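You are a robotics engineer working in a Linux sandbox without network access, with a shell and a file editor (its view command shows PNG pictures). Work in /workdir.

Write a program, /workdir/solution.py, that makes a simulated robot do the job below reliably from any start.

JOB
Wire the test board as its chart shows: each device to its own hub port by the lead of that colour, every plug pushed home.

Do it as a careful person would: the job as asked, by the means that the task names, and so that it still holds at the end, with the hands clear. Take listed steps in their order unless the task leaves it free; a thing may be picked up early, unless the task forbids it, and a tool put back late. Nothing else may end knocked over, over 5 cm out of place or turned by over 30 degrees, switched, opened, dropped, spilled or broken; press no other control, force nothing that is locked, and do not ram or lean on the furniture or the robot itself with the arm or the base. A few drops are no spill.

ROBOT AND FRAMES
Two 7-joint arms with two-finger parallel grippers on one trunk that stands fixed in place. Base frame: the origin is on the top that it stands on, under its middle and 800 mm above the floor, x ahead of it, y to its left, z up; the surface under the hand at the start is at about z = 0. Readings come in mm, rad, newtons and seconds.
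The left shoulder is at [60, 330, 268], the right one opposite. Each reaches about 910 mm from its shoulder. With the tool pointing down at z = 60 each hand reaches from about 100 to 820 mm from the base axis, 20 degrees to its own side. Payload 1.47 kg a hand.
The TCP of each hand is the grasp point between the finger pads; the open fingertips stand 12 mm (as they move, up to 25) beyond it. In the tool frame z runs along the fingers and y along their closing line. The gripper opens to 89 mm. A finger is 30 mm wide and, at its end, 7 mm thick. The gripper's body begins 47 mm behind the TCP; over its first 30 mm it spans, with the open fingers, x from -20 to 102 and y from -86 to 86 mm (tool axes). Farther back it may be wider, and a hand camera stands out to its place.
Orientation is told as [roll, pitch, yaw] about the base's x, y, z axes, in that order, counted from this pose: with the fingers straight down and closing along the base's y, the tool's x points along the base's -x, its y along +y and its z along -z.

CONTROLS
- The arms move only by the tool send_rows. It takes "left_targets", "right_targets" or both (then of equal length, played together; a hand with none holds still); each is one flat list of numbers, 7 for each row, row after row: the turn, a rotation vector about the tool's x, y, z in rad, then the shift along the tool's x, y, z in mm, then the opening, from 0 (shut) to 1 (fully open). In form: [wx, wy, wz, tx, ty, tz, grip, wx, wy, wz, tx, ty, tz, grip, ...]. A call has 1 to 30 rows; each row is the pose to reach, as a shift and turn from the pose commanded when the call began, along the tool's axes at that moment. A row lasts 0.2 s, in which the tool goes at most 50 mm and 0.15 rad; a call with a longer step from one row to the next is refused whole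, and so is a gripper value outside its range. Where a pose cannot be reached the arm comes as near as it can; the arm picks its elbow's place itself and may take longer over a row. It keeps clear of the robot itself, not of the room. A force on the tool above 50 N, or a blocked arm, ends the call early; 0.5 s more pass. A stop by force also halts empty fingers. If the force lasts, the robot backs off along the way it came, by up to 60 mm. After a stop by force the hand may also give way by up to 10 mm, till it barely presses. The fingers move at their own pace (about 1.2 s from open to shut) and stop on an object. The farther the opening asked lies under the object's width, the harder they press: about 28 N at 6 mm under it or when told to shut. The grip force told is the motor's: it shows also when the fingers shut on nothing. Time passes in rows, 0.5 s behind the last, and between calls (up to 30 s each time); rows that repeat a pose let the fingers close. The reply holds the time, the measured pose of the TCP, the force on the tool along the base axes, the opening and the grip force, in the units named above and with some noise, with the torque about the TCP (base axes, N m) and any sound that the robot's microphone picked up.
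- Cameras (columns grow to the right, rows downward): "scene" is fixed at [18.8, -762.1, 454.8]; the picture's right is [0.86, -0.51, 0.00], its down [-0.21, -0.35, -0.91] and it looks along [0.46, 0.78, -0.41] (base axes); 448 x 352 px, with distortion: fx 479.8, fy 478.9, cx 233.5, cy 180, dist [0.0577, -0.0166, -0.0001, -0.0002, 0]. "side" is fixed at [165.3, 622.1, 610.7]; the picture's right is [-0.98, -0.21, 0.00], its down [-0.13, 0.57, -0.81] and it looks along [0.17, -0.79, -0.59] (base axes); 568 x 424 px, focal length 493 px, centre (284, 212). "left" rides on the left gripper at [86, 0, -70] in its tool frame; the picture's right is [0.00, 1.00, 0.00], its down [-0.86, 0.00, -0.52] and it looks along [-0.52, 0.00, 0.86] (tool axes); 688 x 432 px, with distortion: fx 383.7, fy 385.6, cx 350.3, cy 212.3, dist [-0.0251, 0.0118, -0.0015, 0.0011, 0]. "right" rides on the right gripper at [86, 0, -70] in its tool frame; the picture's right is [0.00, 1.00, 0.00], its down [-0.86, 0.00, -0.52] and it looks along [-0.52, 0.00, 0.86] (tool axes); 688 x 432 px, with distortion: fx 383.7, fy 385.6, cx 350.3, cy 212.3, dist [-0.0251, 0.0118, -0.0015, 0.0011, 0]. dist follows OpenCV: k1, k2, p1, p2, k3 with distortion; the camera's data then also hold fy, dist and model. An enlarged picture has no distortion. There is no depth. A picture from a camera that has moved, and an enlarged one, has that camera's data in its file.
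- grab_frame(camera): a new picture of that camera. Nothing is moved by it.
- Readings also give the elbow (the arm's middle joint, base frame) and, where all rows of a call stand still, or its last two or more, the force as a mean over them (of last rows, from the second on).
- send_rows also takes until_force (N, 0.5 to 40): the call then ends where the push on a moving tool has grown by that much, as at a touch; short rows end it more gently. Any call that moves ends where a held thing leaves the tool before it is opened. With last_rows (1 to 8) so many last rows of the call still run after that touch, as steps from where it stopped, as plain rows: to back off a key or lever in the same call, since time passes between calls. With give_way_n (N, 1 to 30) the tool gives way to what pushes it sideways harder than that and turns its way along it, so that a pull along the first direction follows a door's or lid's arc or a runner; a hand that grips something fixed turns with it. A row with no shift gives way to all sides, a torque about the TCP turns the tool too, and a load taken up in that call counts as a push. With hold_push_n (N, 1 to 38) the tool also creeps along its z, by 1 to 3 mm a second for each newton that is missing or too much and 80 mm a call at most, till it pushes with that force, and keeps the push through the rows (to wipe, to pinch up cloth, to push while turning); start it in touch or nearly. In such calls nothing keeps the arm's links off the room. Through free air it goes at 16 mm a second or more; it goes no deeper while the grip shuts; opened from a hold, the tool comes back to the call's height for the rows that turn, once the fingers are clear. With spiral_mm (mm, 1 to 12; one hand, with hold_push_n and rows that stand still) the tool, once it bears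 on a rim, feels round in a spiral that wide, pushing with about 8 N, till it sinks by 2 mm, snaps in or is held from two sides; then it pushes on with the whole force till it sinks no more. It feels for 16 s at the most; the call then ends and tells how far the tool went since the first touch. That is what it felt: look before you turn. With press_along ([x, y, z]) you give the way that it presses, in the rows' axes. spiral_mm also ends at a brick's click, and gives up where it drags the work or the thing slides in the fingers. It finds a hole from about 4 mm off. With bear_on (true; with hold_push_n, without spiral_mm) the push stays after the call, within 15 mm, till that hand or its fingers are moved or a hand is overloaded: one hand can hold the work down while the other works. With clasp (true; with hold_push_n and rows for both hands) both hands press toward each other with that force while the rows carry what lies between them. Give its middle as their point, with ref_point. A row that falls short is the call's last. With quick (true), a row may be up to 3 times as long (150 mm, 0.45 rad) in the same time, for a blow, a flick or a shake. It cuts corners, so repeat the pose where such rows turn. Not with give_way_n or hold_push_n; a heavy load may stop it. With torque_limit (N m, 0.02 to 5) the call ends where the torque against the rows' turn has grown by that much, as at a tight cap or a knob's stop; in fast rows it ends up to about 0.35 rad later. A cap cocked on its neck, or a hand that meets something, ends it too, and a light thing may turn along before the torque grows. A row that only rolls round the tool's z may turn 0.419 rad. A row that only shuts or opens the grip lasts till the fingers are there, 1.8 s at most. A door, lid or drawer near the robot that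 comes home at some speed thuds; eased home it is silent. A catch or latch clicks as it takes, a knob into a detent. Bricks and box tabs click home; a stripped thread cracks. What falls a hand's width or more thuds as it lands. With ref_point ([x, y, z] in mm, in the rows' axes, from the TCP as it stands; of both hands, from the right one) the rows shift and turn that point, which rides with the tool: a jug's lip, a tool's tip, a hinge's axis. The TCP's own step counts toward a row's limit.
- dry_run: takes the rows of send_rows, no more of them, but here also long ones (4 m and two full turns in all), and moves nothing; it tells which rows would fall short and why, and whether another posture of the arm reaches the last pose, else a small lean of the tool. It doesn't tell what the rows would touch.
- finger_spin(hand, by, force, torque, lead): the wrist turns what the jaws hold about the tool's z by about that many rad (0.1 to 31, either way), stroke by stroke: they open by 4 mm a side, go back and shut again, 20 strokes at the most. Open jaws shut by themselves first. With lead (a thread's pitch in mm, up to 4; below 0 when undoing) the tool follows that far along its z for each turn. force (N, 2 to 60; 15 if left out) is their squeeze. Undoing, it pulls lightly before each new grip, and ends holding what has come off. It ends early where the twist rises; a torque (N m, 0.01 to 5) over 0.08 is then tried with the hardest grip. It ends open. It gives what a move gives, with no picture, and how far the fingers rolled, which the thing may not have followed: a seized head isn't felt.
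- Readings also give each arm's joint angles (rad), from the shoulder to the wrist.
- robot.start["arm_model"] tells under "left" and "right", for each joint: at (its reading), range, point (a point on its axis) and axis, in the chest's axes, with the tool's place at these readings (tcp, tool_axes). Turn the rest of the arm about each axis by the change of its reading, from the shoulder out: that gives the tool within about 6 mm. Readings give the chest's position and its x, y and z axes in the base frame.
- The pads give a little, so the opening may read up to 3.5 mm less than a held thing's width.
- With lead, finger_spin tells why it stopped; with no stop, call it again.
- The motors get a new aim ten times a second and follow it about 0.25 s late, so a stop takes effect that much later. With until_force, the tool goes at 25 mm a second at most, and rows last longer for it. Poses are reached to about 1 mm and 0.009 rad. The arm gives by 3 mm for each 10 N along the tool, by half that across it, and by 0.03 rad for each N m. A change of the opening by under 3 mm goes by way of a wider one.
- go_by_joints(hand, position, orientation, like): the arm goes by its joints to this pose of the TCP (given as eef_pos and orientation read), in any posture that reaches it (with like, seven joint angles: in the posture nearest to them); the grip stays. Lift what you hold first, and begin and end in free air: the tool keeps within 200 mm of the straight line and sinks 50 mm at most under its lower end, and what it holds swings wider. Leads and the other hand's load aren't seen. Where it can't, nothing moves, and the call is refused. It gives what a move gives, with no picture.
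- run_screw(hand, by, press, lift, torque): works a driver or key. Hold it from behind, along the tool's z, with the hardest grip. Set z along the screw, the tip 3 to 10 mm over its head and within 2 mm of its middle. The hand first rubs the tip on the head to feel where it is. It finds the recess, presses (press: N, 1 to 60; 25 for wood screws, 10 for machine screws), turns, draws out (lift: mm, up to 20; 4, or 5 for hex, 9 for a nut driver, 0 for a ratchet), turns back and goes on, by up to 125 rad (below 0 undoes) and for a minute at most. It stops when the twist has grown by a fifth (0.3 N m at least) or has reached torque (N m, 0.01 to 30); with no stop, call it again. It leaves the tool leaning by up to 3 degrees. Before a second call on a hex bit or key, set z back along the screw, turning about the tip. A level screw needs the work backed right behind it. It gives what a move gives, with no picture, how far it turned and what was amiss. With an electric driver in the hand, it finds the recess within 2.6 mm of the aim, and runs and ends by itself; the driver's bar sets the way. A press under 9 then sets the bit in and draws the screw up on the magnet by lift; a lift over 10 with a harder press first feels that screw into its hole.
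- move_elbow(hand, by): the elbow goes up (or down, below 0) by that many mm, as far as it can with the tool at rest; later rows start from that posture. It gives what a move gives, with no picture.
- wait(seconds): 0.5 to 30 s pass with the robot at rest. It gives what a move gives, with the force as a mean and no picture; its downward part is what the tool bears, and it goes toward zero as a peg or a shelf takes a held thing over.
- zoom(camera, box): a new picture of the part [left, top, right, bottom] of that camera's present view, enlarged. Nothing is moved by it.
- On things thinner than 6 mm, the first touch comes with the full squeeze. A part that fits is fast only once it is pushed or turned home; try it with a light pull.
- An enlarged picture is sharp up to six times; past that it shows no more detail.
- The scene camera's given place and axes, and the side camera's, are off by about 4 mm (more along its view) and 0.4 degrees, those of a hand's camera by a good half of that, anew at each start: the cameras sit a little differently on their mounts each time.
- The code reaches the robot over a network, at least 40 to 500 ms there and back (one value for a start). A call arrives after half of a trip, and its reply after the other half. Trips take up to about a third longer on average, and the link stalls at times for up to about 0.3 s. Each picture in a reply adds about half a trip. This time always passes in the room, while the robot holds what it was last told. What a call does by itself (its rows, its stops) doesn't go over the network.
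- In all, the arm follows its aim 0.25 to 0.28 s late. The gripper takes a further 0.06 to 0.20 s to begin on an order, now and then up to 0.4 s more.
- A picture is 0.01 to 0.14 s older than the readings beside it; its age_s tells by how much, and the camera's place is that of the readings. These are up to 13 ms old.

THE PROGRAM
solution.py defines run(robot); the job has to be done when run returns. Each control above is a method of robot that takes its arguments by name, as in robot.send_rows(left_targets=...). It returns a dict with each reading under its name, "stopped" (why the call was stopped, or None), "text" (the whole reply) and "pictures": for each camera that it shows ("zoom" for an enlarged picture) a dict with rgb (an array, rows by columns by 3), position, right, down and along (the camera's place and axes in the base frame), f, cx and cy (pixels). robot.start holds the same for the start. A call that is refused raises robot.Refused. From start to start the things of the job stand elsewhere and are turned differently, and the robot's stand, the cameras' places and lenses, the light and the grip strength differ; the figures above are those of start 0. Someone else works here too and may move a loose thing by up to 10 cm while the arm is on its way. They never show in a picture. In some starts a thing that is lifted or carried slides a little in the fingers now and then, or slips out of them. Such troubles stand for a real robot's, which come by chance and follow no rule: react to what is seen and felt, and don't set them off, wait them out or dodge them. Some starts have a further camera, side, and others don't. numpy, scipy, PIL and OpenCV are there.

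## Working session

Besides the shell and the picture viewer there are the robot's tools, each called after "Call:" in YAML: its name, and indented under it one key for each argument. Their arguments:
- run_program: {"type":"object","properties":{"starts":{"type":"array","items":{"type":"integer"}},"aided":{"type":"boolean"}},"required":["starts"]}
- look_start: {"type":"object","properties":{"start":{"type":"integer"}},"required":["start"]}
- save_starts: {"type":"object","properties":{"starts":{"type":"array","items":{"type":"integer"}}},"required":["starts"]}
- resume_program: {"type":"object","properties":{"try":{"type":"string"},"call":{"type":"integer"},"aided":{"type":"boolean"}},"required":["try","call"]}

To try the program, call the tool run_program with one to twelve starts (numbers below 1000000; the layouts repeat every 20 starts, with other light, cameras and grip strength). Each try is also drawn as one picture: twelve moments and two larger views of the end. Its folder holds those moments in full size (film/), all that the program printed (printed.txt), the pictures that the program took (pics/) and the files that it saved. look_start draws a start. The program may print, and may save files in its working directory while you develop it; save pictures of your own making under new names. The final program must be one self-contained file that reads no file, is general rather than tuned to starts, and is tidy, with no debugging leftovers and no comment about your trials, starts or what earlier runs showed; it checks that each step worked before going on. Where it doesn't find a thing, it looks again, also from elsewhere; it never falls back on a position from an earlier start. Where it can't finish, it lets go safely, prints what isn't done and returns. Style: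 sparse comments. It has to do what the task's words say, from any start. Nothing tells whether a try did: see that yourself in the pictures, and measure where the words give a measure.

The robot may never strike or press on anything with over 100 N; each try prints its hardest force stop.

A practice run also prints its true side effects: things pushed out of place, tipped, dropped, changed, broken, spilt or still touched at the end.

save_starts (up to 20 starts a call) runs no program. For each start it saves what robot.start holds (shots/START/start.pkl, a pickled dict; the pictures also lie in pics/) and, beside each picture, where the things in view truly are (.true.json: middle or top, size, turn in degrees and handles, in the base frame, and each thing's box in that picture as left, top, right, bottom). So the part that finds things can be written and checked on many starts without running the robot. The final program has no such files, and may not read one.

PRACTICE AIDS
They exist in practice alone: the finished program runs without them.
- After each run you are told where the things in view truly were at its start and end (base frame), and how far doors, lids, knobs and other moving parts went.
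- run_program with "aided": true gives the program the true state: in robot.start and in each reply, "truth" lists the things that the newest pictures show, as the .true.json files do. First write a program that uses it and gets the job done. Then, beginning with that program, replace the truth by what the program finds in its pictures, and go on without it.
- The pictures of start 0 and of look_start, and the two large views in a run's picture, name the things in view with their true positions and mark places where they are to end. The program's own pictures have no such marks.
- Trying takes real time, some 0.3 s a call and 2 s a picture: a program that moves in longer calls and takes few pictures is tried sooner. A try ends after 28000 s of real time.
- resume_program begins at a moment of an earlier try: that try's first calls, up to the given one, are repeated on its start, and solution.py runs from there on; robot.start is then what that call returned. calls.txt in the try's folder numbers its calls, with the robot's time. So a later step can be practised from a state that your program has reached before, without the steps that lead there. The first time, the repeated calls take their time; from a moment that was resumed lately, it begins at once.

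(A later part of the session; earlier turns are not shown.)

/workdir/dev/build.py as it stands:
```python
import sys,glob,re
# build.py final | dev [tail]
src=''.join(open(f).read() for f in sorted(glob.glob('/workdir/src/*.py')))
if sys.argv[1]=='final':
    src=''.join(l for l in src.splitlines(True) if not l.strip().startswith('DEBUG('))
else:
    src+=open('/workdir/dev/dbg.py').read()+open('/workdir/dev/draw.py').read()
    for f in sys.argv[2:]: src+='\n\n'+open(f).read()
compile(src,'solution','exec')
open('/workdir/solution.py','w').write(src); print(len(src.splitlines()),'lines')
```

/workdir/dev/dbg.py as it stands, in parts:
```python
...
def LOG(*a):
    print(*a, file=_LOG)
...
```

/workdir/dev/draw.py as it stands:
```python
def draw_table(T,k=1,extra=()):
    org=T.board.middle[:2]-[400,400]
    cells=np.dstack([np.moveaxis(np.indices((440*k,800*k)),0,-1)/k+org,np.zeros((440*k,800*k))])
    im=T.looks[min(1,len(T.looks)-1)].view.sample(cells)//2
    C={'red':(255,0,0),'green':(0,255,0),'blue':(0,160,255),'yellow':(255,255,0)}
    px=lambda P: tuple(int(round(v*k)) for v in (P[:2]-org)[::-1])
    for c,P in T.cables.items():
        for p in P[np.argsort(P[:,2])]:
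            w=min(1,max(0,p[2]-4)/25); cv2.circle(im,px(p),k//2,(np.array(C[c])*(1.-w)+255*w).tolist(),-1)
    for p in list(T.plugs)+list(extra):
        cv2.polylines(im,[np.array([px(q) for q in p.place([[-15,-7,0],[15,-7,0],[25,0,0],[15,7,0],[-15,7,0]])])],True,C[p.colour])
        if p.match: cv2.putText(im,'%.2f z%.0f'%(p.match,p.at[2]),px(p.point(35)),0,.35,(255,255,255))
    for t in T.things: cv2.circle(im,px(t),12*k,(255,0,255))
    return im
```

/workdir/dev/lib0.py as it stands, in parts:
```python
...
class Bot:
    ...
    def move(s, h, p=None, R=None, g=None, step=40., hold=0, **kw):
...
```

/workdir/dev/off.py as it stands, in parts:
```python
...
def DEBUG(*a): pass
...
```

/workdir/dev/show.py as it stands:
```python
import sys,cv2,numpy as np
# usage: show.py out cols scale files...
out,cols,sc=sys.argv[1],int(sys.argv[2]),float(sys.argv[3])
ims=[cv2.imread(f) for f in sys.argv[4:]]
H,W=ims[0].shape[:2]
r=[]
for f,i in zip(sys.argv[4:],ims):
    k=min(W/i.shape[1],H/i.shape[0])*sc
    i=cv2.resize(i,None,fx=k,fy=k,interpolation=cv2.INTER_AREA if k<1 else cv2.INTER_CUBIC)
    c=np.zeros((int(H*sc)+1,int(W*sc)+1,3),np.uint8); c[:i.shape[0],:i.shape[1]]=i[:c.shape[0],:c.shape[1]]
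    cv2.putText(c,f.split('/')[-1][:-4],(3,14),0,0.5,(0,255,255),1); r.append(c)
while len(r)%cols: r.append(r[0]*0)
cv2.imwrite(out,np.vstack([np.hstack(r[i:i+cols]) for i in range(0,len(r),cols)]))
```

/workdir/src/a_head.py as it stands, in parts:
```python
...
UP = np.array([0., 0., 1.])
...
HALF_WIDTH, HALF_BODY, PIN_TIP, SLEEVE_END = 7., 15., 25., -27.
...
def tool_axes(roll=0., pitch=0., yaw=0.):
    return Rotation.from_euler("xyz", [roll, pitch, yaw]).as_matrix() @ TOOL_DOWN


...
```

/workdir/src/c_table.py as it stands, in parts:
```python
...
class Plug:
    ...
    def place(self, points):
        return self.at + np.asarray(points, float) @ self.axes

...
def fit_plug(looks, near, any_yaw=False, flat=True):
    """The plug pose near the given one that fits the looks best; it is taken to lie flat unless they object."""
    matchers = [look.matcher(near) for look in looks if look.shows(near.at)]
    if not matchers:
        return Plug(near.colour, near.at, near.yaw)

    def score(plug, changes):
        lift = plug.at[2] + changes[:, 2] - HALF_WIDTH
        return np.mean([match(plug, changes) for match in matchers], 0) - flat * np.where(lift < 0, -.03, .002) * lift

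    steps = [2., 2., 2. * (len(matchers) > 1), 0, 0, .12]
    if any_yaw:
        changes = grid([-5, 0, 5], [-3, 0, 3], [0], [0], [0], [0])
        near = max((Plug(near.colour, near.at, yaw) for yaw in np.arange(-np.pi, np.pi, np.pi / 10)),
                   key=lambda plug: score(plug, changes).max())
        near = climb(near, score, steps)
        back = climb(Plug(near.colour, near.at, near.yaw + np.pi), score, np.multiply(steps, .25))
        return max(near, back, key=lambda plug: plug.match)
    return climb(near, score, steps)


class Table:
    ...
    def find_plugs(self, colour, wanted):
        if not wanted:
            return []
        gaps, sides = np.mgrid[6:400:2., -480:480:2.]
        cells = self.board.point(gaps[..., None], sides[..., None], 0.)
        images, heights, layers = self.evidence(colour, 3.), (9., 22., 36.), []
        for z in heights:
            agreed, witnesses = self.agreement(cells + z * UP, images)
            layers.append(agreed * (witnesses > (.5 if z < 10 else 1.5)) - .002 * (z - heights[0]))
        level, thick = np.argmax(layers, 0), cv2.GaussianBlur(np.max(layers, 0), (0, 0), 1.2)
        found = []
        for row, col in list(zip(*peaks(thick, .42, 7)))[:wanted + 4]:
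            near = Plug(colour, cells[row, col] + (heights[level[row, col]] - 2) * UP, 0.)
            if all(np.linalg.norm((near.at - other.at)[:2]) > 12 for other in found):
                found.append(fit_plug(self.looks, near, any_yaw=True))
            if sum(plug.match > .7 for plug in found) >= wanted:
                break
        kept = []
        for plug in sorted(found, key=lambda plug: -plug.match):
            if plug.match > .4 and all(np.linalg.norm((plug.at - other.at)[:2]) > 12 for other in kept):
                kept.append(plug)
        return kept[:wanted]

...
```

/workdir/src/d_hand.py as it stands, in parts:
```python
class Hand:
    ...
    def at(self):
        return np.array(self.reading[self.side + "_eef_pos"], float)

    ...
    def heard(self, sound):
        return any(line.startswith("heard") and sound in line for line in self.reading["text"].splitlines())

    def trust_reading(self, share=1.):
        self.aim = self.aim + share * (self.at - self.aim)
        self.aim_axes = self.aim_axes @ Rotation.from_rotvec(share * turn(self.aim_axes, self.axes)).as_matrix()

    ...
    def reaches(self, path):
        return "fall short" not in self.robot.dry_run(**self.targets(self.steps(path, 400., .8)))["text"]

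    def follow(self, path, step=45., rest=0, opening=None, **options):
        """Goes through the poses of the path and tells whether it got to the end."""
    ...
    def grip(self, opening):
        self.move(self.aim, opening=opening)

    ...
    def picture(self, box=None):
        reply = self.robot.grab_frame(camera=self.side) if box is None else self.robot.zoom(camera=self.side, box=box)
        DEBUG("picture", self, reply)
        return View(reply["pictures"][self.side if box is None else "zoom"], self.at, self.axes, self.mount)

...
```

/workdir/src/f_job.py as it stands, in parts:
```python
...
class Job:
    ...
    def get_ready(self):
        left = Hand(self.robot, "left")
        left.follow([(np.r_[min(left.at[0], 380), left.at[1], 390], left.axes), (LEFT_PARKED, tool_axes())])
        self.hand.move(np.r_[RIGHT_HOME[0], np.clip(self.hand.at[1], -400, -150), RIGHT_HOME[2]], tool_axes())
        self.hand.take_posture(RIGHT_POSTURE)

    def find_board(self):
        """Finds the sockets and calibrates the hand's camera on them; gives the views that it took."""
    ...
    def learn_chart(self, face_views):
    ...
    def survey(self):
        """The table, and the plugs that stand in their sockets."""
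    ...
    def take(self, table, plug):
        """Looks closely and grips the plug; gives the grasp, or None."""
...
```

```bash
cd /workdir && cat > dev/e7.py <<'EOF'
import os
def seat2(job, table, grasp, socket, mid):
    hand, board = job.hand, job.board
    axes = tool_axes(yaw=board.yaw)
    held = np.array([grasp.along, 0., hand.at[2] - 7])
    home = board.home(grasp.plug.colour, socket).place(held)
    ready = home - 18 * board.inward
    top=ready*[1,1,0]-22*board.inward
    for k,part in enumerate(mid(hand.aim.copy(), hand.aim_axes, top, axes)):
        ok=hand.follow(part, step=14., rest=1)
        hand.picture(); cap(job,'  part%d %s'%(k,ok))
    hand.follow([(ready*[1,1,0]-12*board.inward+100*UP,axes),(ready - 6 * board.inward, axes)],step=14.)
    hand.move(ready, step=3., rest=1)
    hand.picture([250, 200, 450, 380])
    hand.trust_reading()
    hand.move(home + 8 * board.inward, axes, step=2., until_force=25)
    DEBUG("seated", socket, hand.heard("snap"), hand.at - home)
    hand.grip(24.)
    hand.follow([(hand.aim - 3 * board.inward, axes), (hand.aim - 6 * board.inward + 70 * UP, axes)], step=20.)
def cap(job,tag):
    r=job.robot.grab_frame(camera='side'); t=r['truth']; t=t['things'] if isinstance(t,dict) else t
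    LOG('CAP',tag,[(x['name'][:7],x['centre'],x.get('tilt')) for x in t if 'capsule' in x['name'] or 'ring' in x['name']])
def run(robot):
    start=int(os.getcwd().split('start')[-1]); variant=start//20-1
    job=Job(robot); job.get_ready(); views=job.find_board(); job.learn_chart(views)
    _pickle.dump((job.board.sockets,job.hand.mount),open('cal.pkl','wb'))
    table,seated=job.survey(); h=job.hand
    if start==20:
        for x in (260,330,400):
          for y in (-400,-330,-260,-150,-50,50,150,230):
            ok=[yaw for yaw in (-170,-150,20,30,40,50,60,70,80,90,110) if h.reaches([(np.array([x,y,150.]),tool_axes(yaw=np.radians(yaw/2))),(np.array([x,y,125.]),tool_axes(yaw=np.radians(yaw))),(np.array([x,y,30.]),tool_axes(yaw=np.radians(yaw)))])]
            LOG('REACH',x,y,ok)
    G=sorted([p for p in table.plugs if p.colour=='green'],key=lambda p:p.at[1])
    plug,socket=(G[1],1) if variant==0 else (G[0],4)
    grasp=job.take(table,plug)
    def mid(at,A,top,axes):
        u=plug.axes[0]
        P=[]
        for hh,b in ((40,10),(80,32),(120,62),(160,98),(220,125)):
            while np.linalg.norm((at-b*u)[:2]-[60,330])<235 and b>0: b-=3
            P.append((at-b*u+hh*UP,A))
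        if variant==0:
            return [P[:3],P[3:],[(P[-1][0]+50*UP,A)],[(top+230*UP,axes)]]
        return [P[:3],P[3:],[(P[-1][0]+100*UP+30*u,A)],[(top+230*UP,axes)]]
    seat2(job,table,grasp,socket,mid)
    table,seated=job.survey(); cap(job,'end1')
    Y=sorted([p for p in table.plugs if p.colour=='yellow'],key=lambda p:p.at[1])
    grasp=job.take(table,Y[1])
    if grasp:
        def mid(at,A,top,axes):
            if variant==0: return [[(at*[1,1,0]+150*UP,A),(at*[.6,.6,0]+top*.4+290*UP,axes),(top+200*UP,axes)]]
            return [[(at*[1,1,0]+100*UP,A),(top+100*UP,axes)]]
        seat2(job,table,grasp,0,mid)
        table,seated=job.survey()
EOF
python3 - <<'EOF'
s=open('/workdir/src/c_table.py').read()
s=s.replace("""    steps = [2., 2., 2. * (len(matchers) > 1), 0, 0, .12]
""","""    steps = [2., 2., 2. * (len(matchers) > 1), 0, 0, .12]
""")
s=s.replace("""                kept.append(plug)
        return kept[:wanted]""","""                plug.at[2] = HALF_WIDTH if plug.at[2] < HALF_WIDTH + 2.6 else plug.at[2] - .7
                kept.append(plug)
        return kept[:wanted]""")
open('/workdir/src/c_table.py','w').write(s)
EOF
python3 dev/build.py dev dev/e7.py
```

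```text
955 lines
```

Call:
run_program:
  starts: [20,22,38,39,40,42,58,59]
  aided: true

```text
start 20: the program ran to its end; ended at 142 s after 343 calls; force stops 0; side effects: none; picture: runs/008_start20/film.png
truly, at the start (base frame, mm): green lead middle [210.0, 193.0, 3.0]; green plug middle [338.0, 163.0, 7.0], turned -118.0 degrees; green plug middle [308.0, 106.0, 7.0], turned -118.0 degrees; red lead middle [212.0, -13.0, 5.0]; red plug middle [334.0, 17.0, 7.0], turned -95.0 degrees; red plug middle [342.0, -48.0, 7.0], turned -90.0 degrees; blue lead middle [238.0, -72.0, 3.0]; blue plug middle [365.0, -91.0, 7.0], turned -117.0 degrees; blue plug middle [342.0, -155.0, 7.0], turned -111.0 degrees; yellow lead middle [266.0, -226.0, 3.0]; yellow plug middle [396.0, -213.0, 7.0], turned -98.0 degrees; yellow plug middle [387.0, -277.0, 7.0], turned -98.0 degrees; blue chip capsule middle [162.0, 215.0, 6.0], turned 180.0 degrees
truly, at the end (base frame, mm): green lead middle [305.0, 68.0, 11.0]; green plug middle [439.0, 80.0, 40.0], turned -90.0 degrees; green plug middle [417.0, 68.0, 7.0], turned -70.0 degrees; red lead middle [212.0, -13.0, 5.0]; red plug middle [334.0, 17.0, 7.0], turned -95.0 degrees; red plug middle [342.0, -48.0, 7.0], turned -90.0 degrees; blue lead middle [239.0, -68.0, 3.0]; blue plug middle [365.0, -91.0, 7.0], turned -117.0 degrees; blue plug middle [343.0, -147.0, 7.0], turned -119.0 degrees; yellow lead middle [299.0, 50.0, 17.0]; yellow plug middle [439.0, 165.0, 40.0], turned -90.0 degrees; yellow plug middle [313.0, -150.0, 11.0], turned -174.0 degrees; carrier leaflet middle [449.0, 520.0, 133.0], turned -90.0 degrees

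start 22: the program ran to its end; ended at 130 s after 79 calls; force stops 0; side effects: none; picture: runs/008_start22/film.png
truly, at the start (base frame, mm): green lead middle [236.0, 179.0, 3.0]; green plug middle [362.0, 143.0, 7.0], turned -120.0 degrees; green plug middle [330.0, 88.0, 7.0], turned -120.0 degrees; red lead middle [215.0, 0.0, 3.0]; red plug middle [345.0, 18.0, 7.0], turned -96.0 degrees; red plug middle [338.0, -45.0, 7.0], turned -96.0 degrees; blue lead middle [279.0, -129.0, 3.0]; blue plug middle [404.0, -95.0, 7.0], turned -89.0 degrees; blue plug middle [406.0, -159.0, 7.0], turned -89.0 degrees; yellow lead middle [194.0, -312.0, 3.0]; yellow plug middle [294.0, -228.0, 7.0], turned -64.0 degrees; yellow plug middle [322.0, -286.0, 7.0], turned -64.0 degrees
truly, at the end (base frame, mm): green lead middle [297.0, 78.0, 11.0]; green plug middle [439.0, 80.0, 40.0], turned -90.0 degrees; green plug middle [397.0, 35.0, 7.0], turned -87.0 degrees; red lead middle [215.0, 0.0, 3.0]; red plug middle [345.0, 18.0, 7.0], turned -96.0 degrees; red plug middle [338.0, -45.0, 7.0], turned -96.0 degrees; blue lead middle [279.0, -122.0, 3.0]; blue plug middle [404.0, -95.0, 7.0], turned -89.0 degrees; blue plug middle [406.0, -157.0, 7.0], turned -99.0 degrees; yellow lead middle [306.0, 44.0, 16.0]; yellow plug middle [439.0, 165.0, 40.0], turned -90.0 degrees; yellow plug middle [313.0, -162.0, 9.0], turned 180.0 degrees; carrier leaflet middle [449.0, 520.0, 133.0], turned -90.0 degrees; red funnel insert middle [230.0, 445.0, 14.0], turned 180.0 degrees; numbered carrier body middle [168.0, 442.0, 15.0], turned -160.0 degrees; ribbed carrier foot middle [197.0, 510.0, 9.0], turned 180.0 degrees

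start 38: the program ran to its end; ended at 126 s after 79 calls; force stops 0; side effects: none; picture: runs/008_start38/film.png
truly, at the start (base frame, mm): green lead middle [203.0, 159.0, 3.0]; green plug middle [334.0, 137.0, 7.0], turned -117.0 degrees; green plug middle [305.0, 80.0, 7.0], turned -117.0 degrees; red lead middle [272.0, 27.0, 3.0]; red plug middle [401.0, 12.0, 7.0], turned -111.0 degrees; red plug middle [379.0, -48.0, 7.0], turned -111.0 degrees; blue lead middle [268.0, -174.0, 4.0]; blue plug middle [381.0, -118.0, 7.0], turned -75.0 degrees; blue plug middle [398.0, -180.0, 7.0], turned -75.0 degrees; yellow lead middle [186.0, -175.0, 3.0]; yellow plug middle [315.0, -192.0, 7.0], turned -112.0 degrees; yellow plug middle [292.0, -252.0, 7.0], turned -112.0 degrees; blue chip capsule middle [162.0, 215.0, 6.0], turned 180.0 degrees
truly, at the end (base frame, mm): green lead middle [303.0, 145.0, 12.0]; green plug middle [439.0, 80.0, 40.0], turned -90.0 degrees; green plug middle [319.0, 49.0, 7.0], turned -133.0 degrees; red lead middle [271.0, 23.0, 3.0]; red plug middle [402.0, 10.0, 7.0], turned -103.0 degrees; red plug middle [379.0, -48.0, 7.0], turned -111.0 degrees; blue lead middle [284.0, -73.0, 5.0]; blue plug middle [387.0, -111.0, 7.0], turned -121.0 degrees; blue plug middle [391.0, -165.0, 7.0], turned -126.0 degrees; yellow lead middle [293.0, 45.0, 14.0]; yellow plug middle [439.0, 165.0, 40.0], turned -90.0 degrees; yellow plug middle [288.0, -161.0, 7.0], turned -175.0 degrees; carrier leaflet middle [449.0, 520.0, 133.0], turned -90.0 degrees; red funnel insert middle [230.0, 445.0, 14.0], turned 180.0 degrees; numbered carrier body middle [168.0, 442.0, 15.0], turned -160.0 degrees; ribbed carrier foot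 middle [197.0, 510.0, 9.0], turned 180.0 degrees

start 39: the program ran to its end; ended at 152 s after 79 calls; force stops 0; side effects: none; picture: runs/008_start39/film.png
truly, at the start (base frame, mm): green lead middle [185.0, 246.0, 3.0]; green plug middle [312.0, 213.0, 7.0], turned -119.0 degrees; green plug middle [281.0, 157.0, 7.0], turned -119.0 degrees; red lead middle [272.0, 55.0, 3.0]; red plug middle [383.0, 124.0, 7.0], turned -72.0 degrees; red plug middle [402.0, 64.0, 7.0], turned -72.0 degrees; blue lead middle [236.0, -43.0, 3.0]; blue plug middle [359.0, 0.0, 7.0], turned -85.0 degrees; blue plug middle [365.0, -64.0, 7.0], turned -85.0 degrees; yellow lead middle [213.0, -171.0, 3.0]; yellow plug middle [343.0, -174.0, 7.0], turned -105.0 degrees; yellow plug middle [326.0, -235.0, 7.0], turned -105.0 degrees; blue chip capsule middle [162.0, 265.0, 6.0], turned 180.0 degrees; brass ballast ring middle [172.0, 315.0, 6.0], turned 180.0 degrees
truly, at the end (base frame, mm): green lead middle [282.0, 149.0, 12.0]; green plug middle [439.0, 130.0, 40.0], turned -90.0 degrees; green plug middle [342.0, 116.0, 7.0], turned -69.0 degrees; red lead middle [273.0, 54.0, 3.0]; red plug middle [385.0, 123.0, 7.0], turned -68.0 degrees; red plug middle [402.0, 64.0, 7.0], turned -72.0 degrees; blue lead middle [236.0, -43.0, 3.0]; blue plug middle [359.0, 0.0, 7.0], turned -85.0 degrees; blue plug middle [365.0, -64.0, 7.0], turned -86.0 degrees; yellow lead middle [298.0, 104.0, 16.0]; yellow plug middle [439.0, 215.0, 40.0], turned -90.0 degrees; yellow plug middle [317.0, -94.0, 8.0], turned -169.0 degrees; carrier leaflet middle [449.0, 570.0, 133.0], turned -90.0 degrees; red funnel insert middle [230.0, 495.0, 14.0], turned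 180.0 degrees; numbered carrier body middle [168.0, 492.0, 15.0], turned -160.0 degrees; brass ballast ring middle [172.0, 315.0, 6.0], turned 180.0 degrees

start 40: the program ran to its end; ended at 133 s after 79 calls; force stops 0; side effects: none; picture: runs/008_start40/film.png
truly, at the start (base frame, mm): green lead middle [210.0, 193.0, 3.0]; green plug middle [338.0, 163.0, 7.0], turned -118.0 degrees; green plug middle [308.0, 106.0, 7.0], turned -118.0 degrees; red lead middle [212.0, -13.0, 5.0]; red plug middle [334.0, 17.0, 7.0], turned -95.0 degrees; red plug middle [342.0, -48.0, 7.0], turned -90.0 degrees; blue lead middle [238.0, -72.0, 3.0]; blue plug middle [365.0, -91.0, 7.0], turned -117.0 degrees; blue plug middle [342.0, -155.0, 7.0], turned -111.0 degrees; yellow lead middle [266.0, -226.0, 3.0]; yellow plug middle [396.0, -213.0, 7.0], turned -98.0 degrees; yellow plug middle [387.0, -277.0, 7.0], turned -98.0 degrees; blue chip capsule middle [162.0, 215.0, 6.0], turned 180.0 degrees
truly, at the end (base frame, mm): green lead middle [292.0, -11.0, 12.0]; green plug middle [344.0, 148.0, 7.0], turned -30.0 degrees; green plug middle [439.0, -79.0, 40.0], turned -90.0 degrees; red lead middle [212.0, -13.0, 4.0]; red plug middle [334.0, 17.0, 7.0], turned -95.0 degrees; red plug middle [342.0, -48.0, 7.0], turned -90.0 degrees; blue lead middle [239.0, -69.0, 3.0]; blue plug middle [365.0, -91.0, 7.0], turned -117.0 degrees; blue plug middle [346.0, -146.0, 7.0], turned -115.0 degrees; yellow lead middle [315.0, 22.0, 16.0]; yellow plug middle [438.0, 165.0, 39.0], turned -90.0 degrees; yellow plug middle [344.0, -186.0, 8.0], turned -158.0 degrees; carrier leaflet middle [449.0, 520.0, 133.0], turned -90.0 degrees; red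 funnel insert middle [230.0, 445.0, 14.0], turned 180.0 degrees; numbered carrier body middle [168.0, 442.0, 15.0], turned -160.0 degrees; ribbed carrier foot middle [197.0, 510.0, 9.0], turned 180.0 degrees

start 42: the program ran to its end; ended at 133 s after 80 calls; force stops 0; side effects: none; picture: runs/008_start42/film.png
truly, at the start (base frame, mm): green lead middle [236.0, 179.0, 3.0]; green plug middle [362.0, 143.0, 7.0], turned -120.0 degrees; green plug middle [330.0, 88.0, 7.0], turned -120.0 degrees; red lead middle [215.0, 0.0, 3.0]; red plug middle [345.0, 18.0, 7.0], turned -96.0 degrees; red plug middle [338.0, -45.0, 7.0], turned -96.0 degrees; blue lead middle [279.0, -129.0, 3.0]; blue plug middle [404.0, -95.0, 7.0], turned -89.0 degrees; blue plug middle [406.0, -159.0, 7.0], turned -89.0 degrees; yellow lead middle [194.0, -312.0, 3.0]; yellow plug middle [294.0, -228.0, 7.0], turned -64.0 degrees; yellow plug middle [322.0, -286.0, 7.0], turned -64.0 degrees; blue chip capsule middle [162.0, 215.0, 6.0], turned -180.0 degrees
truly, at the end (base frame, mm): green lead middle [291.0, -20.0, 13.0]; green plug middle [344.0, 136.0, 7.0], turned -34.0 degrees; green plug middle [439.0, -79.0, 40.0], turned -90.0 degrees; red lead middle [244.0, 50.0, 3.0]; red plug middle [351.0, 15.0, 7.0], turned -118.0 degrees; red plug middle [360.0, -21.0, 7.0], turned -133.0 degrees; blue lead middle [318.0, -41.0, 3.0]; blue plug middle [427.0, -102.0, 7.0], turned -129.0 degrees; blue plug middle [398.0, -150.0, 7.0], turned -132.0 degrees; yellow lead middle [293.0, 29.0, 14.0]; yellow plug middle [439.0, 165.0, 40.0], turned -90.0 degrees; yellow plug middle [289.0, -181.0, 7.0], turned -166.0 degrees; carrier leaflet middle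 [449.0, 520.0, 133.0], turned -90.0 degrees; red funnel insert middle [230.0, 445.0, 14.0], turned 180.0 degrees; ribbed carrier foot middle [197.0, 510.0, 9.0], turned -180.0 degrees

start 58: the program ran to its end; ended at 124 s after 79 calls; force stops 0; side effects: none; picture: runs/008_start58/film.png
truly, at the start (base frame, mm): green lead middle [203.0, 159.0, 3.0]; green plug middle [334.0, 137.0, 7.0], turned -117.0 degrees; green plug middle [305.0, 80.0, 7.0], turned -117.0 degrees; red lead middle [272.0, 27.0, 3.0]; red plug middle [401.0, 12.0, 7.0], turned -111.0 degrees; red plug middle [379.0, -48.0, 7.0], turned -111.0 degrees; blue lead middle [268.0, -174.0, 4.0]; blue plug middle [381.0, -118.0, 7.0], turned -75.0 degrees; blue plug middle [398.0, -180.0, 7.0], turned -75.0 degrees; yellow lead middle [186.0, -175.0, 3.0]; yellow plug middle [315.0, -192.0, 7.0], turned -112.0 degrees; yellow plug middle [292.0, -252.0, 7.0], turned -112.0 degrees; blue chip capsule middle [162.0, 215.0, 6.0], turned 180.0 degrees
truly, at the end (base frame, mm): green lead middle [310.0, 12.0, 10.0]; green plug middle [361.0, 188.0, 7.0], turned -20.0 degrees; green plug middle [439.0, -79.0, 40.0], turned -90.0 degrees; red lead middle [272.0, 27.0, 3.0]; red plug middle [401.0, 12.0, 7.0], turned -111.0 degrees; red plug middle [379.0, -48.0, 7.0], turned -111.0 degrees; blue lead middle [282.0, -46.0, 9.0]; blue plug middle [380.0, -111.0, 8.0], turned -123.0 degrees; blue plug middle [363.0, -152.0, 7.0], turned -133.0 degrees; yellow lead middle [293.0, 34.0, 16.0]; yellow plug middle [439.0, 165.0, 40.0], turned -90.0 degrees; yellow plug middle [280.0, -177.0, 7.0], turned -174.0 degrees; carrier leaflet middle [449.0, 520.0, 133.0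], turned -90.0 degrees; red funnel insert middle [230.0, 445.0, 14.0], turned 180.0 degrees; numbered carrier body middle [168.0, 442.0, 15.0], turned -160.0 degrees; ribbed carrier foot middle [197.0, 510.0, 9.0], turned 180.0 degrees

start 59: the program ran to its end; ended at 120 s after 79 calls; force stops 0; side effects: none; picture: runs/008_start59/film.png
truly, at the start (base frame, mm): green lead middle [185.0, 246.0, 3.0]; green plug middle [312.0, 213.0, 7.0], turned -119.0 degrees; green plug middle [281.0, 157.0, 7.0], turned -119.0 degrees; red lead middle [272.0, 55.0, 3.0]; red plug middle [383.0, 124.0, 7.0], turned -72.0 degrees; red plug middle [402.0, 64.0, 7.0], turned -72.0 degrees; blue lead middle [236.0, -43.0, 3.0]; blue plug middle [359.0, 0.0, 7.0], turned -85.0 degrees; blue plug middle [365.0, -64.0, 7.0], turned -85.0 degrees; yellow lead middle [213.0, -171.0, 3.0]; yellow plug middle [343.0, -174.0, 7.0], turned -105.0 degrees; yellow plug middle [326.0, -235.0, 7.0], turned -105.0 degrees; blue chip capsule middle [162.0, 265.0, 6.0], turned 180.0 degrees
truly, at the end (base frame, mm): green lead middle [289.0, 31.0, 13.0]; green plug middle [331.0, 191.0, 7.0], turned -26.0 degrees; green plug middle [439.0, -29.0, 40.0], turned -90.0 degrees; red lead middle [263.0, 68.0, 3.0]; red plug middle [383.0, 124.0, 7.0], turned -73.0 degrees; red plug middle [392.0, 62.0, 7.0], turned -81.0 degrees; blue lead middle [236.0, -43.0, 3.0]; blue plug middle [359.0, 0.0, 7.0], turned -85.0 degrees; blue plug middle [365.0, -64.0, 7.0], turned -85.0 degrees; yellow lead middle [302.0, 85.0, 18.0]; yellow plug middle [439.0, 215.0, 40.0], turned -90.0 degrees; yellow plug middle [314.0, -122.0, 8.0], turned -167.0 degrees; carrier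 leaflet middle [449.0, 570.0, 133.0], turned -90.0 degrees; red funnel insert middle [230.0, 495.0, 14.0], turned 180.0 degrees; numbered carrier body middle [168.0, 492.0, 15.0], turned -160.0 degrees; brass ballast ring middle [172.0, 315.0, 6.0], turned 180.0 degrees
```

```bash
cd /workdir; for d in runs/008_*; do echo $d; grep -h "^CAP\|^seated" $d/log.txt | cut -c1-130; done; grep -h REACH runs/008_start20/log.txt; python3 dev/show.py v/a.png 3 0.66 runs/008_*/table*.png
```

```text
runs/008_start20
CAP   part0 True [('blue ch', [162.0, 215.0, 6.0], 0), ('brass b', [172.0, 265.0, 6.0], 0)]
CAP   part1 True [('brass b', [172.0, 265.0, 6.0], 0)]
CAP   part2 True [('blue ch', [167.0, 220.0, 6.0], 0), ('brass b', [172.0, 265.0, 6.0], 0)]
CAP   part3 True [('blue ch', [167.0, 220.0, 6.0], 0), ('brass b', [172.0, 265.0, 6.0], 0)]
seated 1 True [0.67 0.24 0.38]
CAP end1 []
CAP   part0 True [('blue ch', [167.0, 220.0, 6.0], 0), ('brass b', [172.0, 265.0, 6.0], 0)]
seated 0 True [-0.17  0.15  0.71]
runs/008_start22
CAP   part0 True [('blue ch', [162.0, 215.0, 6.0], 0), ('brass b', [172.0, 265.0, 6.0], 0)]
CAP   part1 True [('blue ch', [186.0, 235.0, 6.0], 0), ('brass b', [172.0, 265.0, 6.0], 0)]
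CAP   part2 True [('blue ch', [186.0, 235.0, 6.0], 0), ('brass b', [172.0, 265.0, 6.0], 0)]
CAP   part3 True [('blue ch', [186.0, 235.0, 6.0], 0), ('brass b', [172.0, 265.0, 6.0], 0)]
seated 1 True [ 0.31 -0.39 -0.64]
CAP end1 []
CAP   part0 True [('blue ch', [186.0, 235.0, 6.0], 0), ('brass b', [172.0, 265.0, 6.0], 0)]
seated 0 True [ 0.64 -0.32 -0.24]
runs/008_start38
CAP   part0 True [('blue ch', [161.0, 217.0, 6.0], 0), ('brass b', [172.0, 265.0, 6.0], 0)]
CAP   part1 True [('blue ch', [161.0, 217.0, 6.0], 0), ('brass b', [172.0, 265.0, 6.0], 0)]
CAP   part2 True [('blue ch', [161.0, 217.0, 6.0], 0), ('brass b', [172.0, 265.0, 6.0], 0)]
CAP   part3 True [('blue ch', [161.0, 217.0, 6.0], 0), ('brass b', [172.0, 265.0, 6.0], 0)]
seated 1 True [-0.44 -0.63 -0.04]
CAP end1 []
CAP   part0 True [('blue ch', [161.0, 217.0, 6.0], 0), ('brass b', [172.0, 265.0, 6.0], 0)]
seated 0 True [-0.58 -0.63 -0.05]
runs/008_start39
CAP   part0 True [('blue ch', [162.0, 265.0, 6.0], 0), ('brass b', [172.0, 315.0, 6.0], 0)]
CAP   part1 True [('blue ch', [165.0, 266.0, 6.0], 0), ('brass b', [172.0, 315.0, 6.0], 0)]
CAP   part2 True [('blue ch', [165.0, 266.0, 6.0], 0), ('brass b', [172.0, 315.0, 6.0], 0)]
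CAP   part3 True [('blue ch', [165.0, 266.0, 6.0], 0), ('brass b', [172.0, 315.0, 6.0], 0)]
seated 1 True [ 0.68  1.11 -0.29]
CAP end1 [('brass b', [172.0, 315.0, 6.0], 0)]
CAP   part0 True [('blue ch', [165.0, 266.0, 6.0], 0), ('brass b', [172.0, 315.0, 6.0], 0)]
seated 0 True [0.18 1.36 0.02]
runs/008_start40
CAP   part0 True [('blue ch', [162.0, 215.0, 6.0], 0), ('brass b', [172.0, 265.0, 6.0], 0)]
CAP   part1 True [('blue ch', [162.0, 209.0, 6.0], 0), ('brass b', [172.0, 265.0, 6.0], 0)]
CAP   part2 True [('blue ch', [162.0, 209.0, 6.0], 0), ('brass b', [172.0, 265.0, 6.0], 0)]
CAP   part3 True [('blue ch', [162.0, 209.0, 6.0], 0)]
seated 4 True [ 0.5  -0.35 -0.33]
CAP end1 [('blue ch', [162.0, 209.0, 6.0], 0), ('brass b', [172.0, 265.0, 6.0], 0)]
CAP   part0 True [('blue ch', [162.0, 209.0, 6.0], 0), ('brass b', [172.0, 265.0, 6.0], 0)]
seated 0 True [ 0.14 -0.32 -0.72]
runs/008_start42
CAP   part0 True [('blue ch', [162.0, 215.0, 6.0], 0), ('brass b', [172.0, 265.0, 6.0], 0)]
CAP   part1 True [('blue ch', [160.0, 204.0, 6.0], 0), ('brass b', [172.0, 265.0, 6.0], 0)]
CAP   part2 True [('blue ch', [160.0, 204.0, 6.0], 0), ('brass b', [172.0, 265.0, 6.0], 0)]
CAP   part3 True [('blue ch', [160.0, 204.0, 6.0], 0)]
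seated 4 True [ 1.04  0.27 -0.59]
CAP end1 [('blue ch', [160.0, 204.0, 6.0], 0), ('brass b', [172.0, 265.0, 6.0], 0)]
CAP   part0 True [('blue ch', [160.0, 204.0, 6.0], 0), ('brass b', [172.0, 265.0, 6.0], 0)]
seated 0 True [ 0.81  0.02 -0.19]
runs/008_start58
CAP   part0 True [('blue ch', [162.0, 215.0, 6.0], 0), ('brass b', [172.0, 265.0, 6.0], 0)]
CAP   part1 True [('blue ch', [162.0, 215.0, 6.0], 0), ('brass b', [172.0, 265.0, 6.0], 0)]
CAP   part2 True [('blue ch', [162.0, 215.0, 6.0], 0), ('brass b', [172.0, 265.0, 6.0], 0)]
CAP   part3 True []
seated 4 True [ 0.51  1.   -0.22]
CAP end1 [('blue ch', [162.0, 215.0, 6.0], 0), ('brass b', [172.0, 265.0, 6.0], 0)]
CAP   part0 True [('blue ch', [162.0, 215.0, 6.0], 0), ('brass b', [172.0, 265.0, 6.0], 0)]
seated 0 True [ 0.08  0.86 -0.55]
runs/008_start59
CAP   part0 True [('blue ch', [162.0, 265.0, 6.0], 0), ('brass b', [172.0, 315.0, 6.0], 0)]
CAP   part1 True [('blue ch', [162.0, 265.0, 6.0], 0), ('brass b', [172.0, 315.0, 6.0], 0)]
CAP   part2 True [('blue ch', [162.0, 265.0, 6.0], 0), ('brass b', [172.0, 315.0, 6.0], 0)]
CAP   part3 True [('blue ch', [162.0, 265.0, 6.0], 0)]
seated 4 True [ 1.07  0.17 -0.47]
CAP end1 [('blue ch', [162.0, 265.0, 6.0], 0), ('brass b', [172.0, 315.0, 6.0], 0)]
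CAP   part0 True [('blue ch', [162.0, 265.0, 6.0], 0), ('brass b', [172.0, 315.0, 6.0], 0)]
seated 0 True [ 1.35 -0.07 -0.42]
REACH 260 -400 [-170, -150, 20]
REACH 260 -330 [-170, -150, 20, 30, 40]
REACH 260 -260 [-170, -150, 20, 30, 40, 50, 60]
REACH 260 -150 [-170, -150, 20, 30, 40, 50, 60, 70, 80, 90]
REACH 260 -50 [-170, -150, 20, 30, 40, 50, 60, 70, 80, 90]
REACH 260 50 [-170, -150, 20, 30, 40, 50, 60, 70, 80, 90]
REACH 260 150 [-170, -150, 20, 30, 40, 50, 60, 70, 80, 90]
REACH 260 230 [-170, -150, 20, 30, 40, 50, 60, 70, 80, 90]
REACH 330 -400 [-170, -150, 20, 30]
REACH 330 -330 [-170, -150, 20, 30, 40, 50]
REACH 330 -260 [-170, -150, 20, 30, 40, 50, 60]
REACH 330 -150 [-170, -150, 20, 30, 40, 50, 60, 70, 80]
REACH 330 -50 [-170, -150, 20, 30, 40, 50, 60, 70, 80, 90]
REACH 330 50 [-170, -150, 20, 30, 40, 50, 60, 70, 80, 90]
REACH 330 150 [-170, -150, 20, 30, 40, 50, 60, 70, 80, 90]
REACH 330 230 [-170, -150, 20, 30, 40, 50, 60, 70, 80, 90]
REACH 400 -400 [-170, -150, 20, 30]
REACH 400 -330 [-170, -150, 20, 30, 40, 50]
REACH 400 -260 [-170, -150, 20, 30, 40, 50, 60]
REACH 400 -150 [-170, -150, 20, 30, 40, 50, 60, 70]
REACH 400 -50 [-170, -150, 20, 30, 40, 50, 60, 70, 80]
REACH 400 50 [-170, -150, 20, 30, 40, 50, 60, 70, 80, 90]
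REACH 400 150 [-170, -150, 20, 30, 40, 50, 60, 70, 80]
REACH 400 230 [-170, -150, 20, 30, 40, 50, 60, 70, 80]
```

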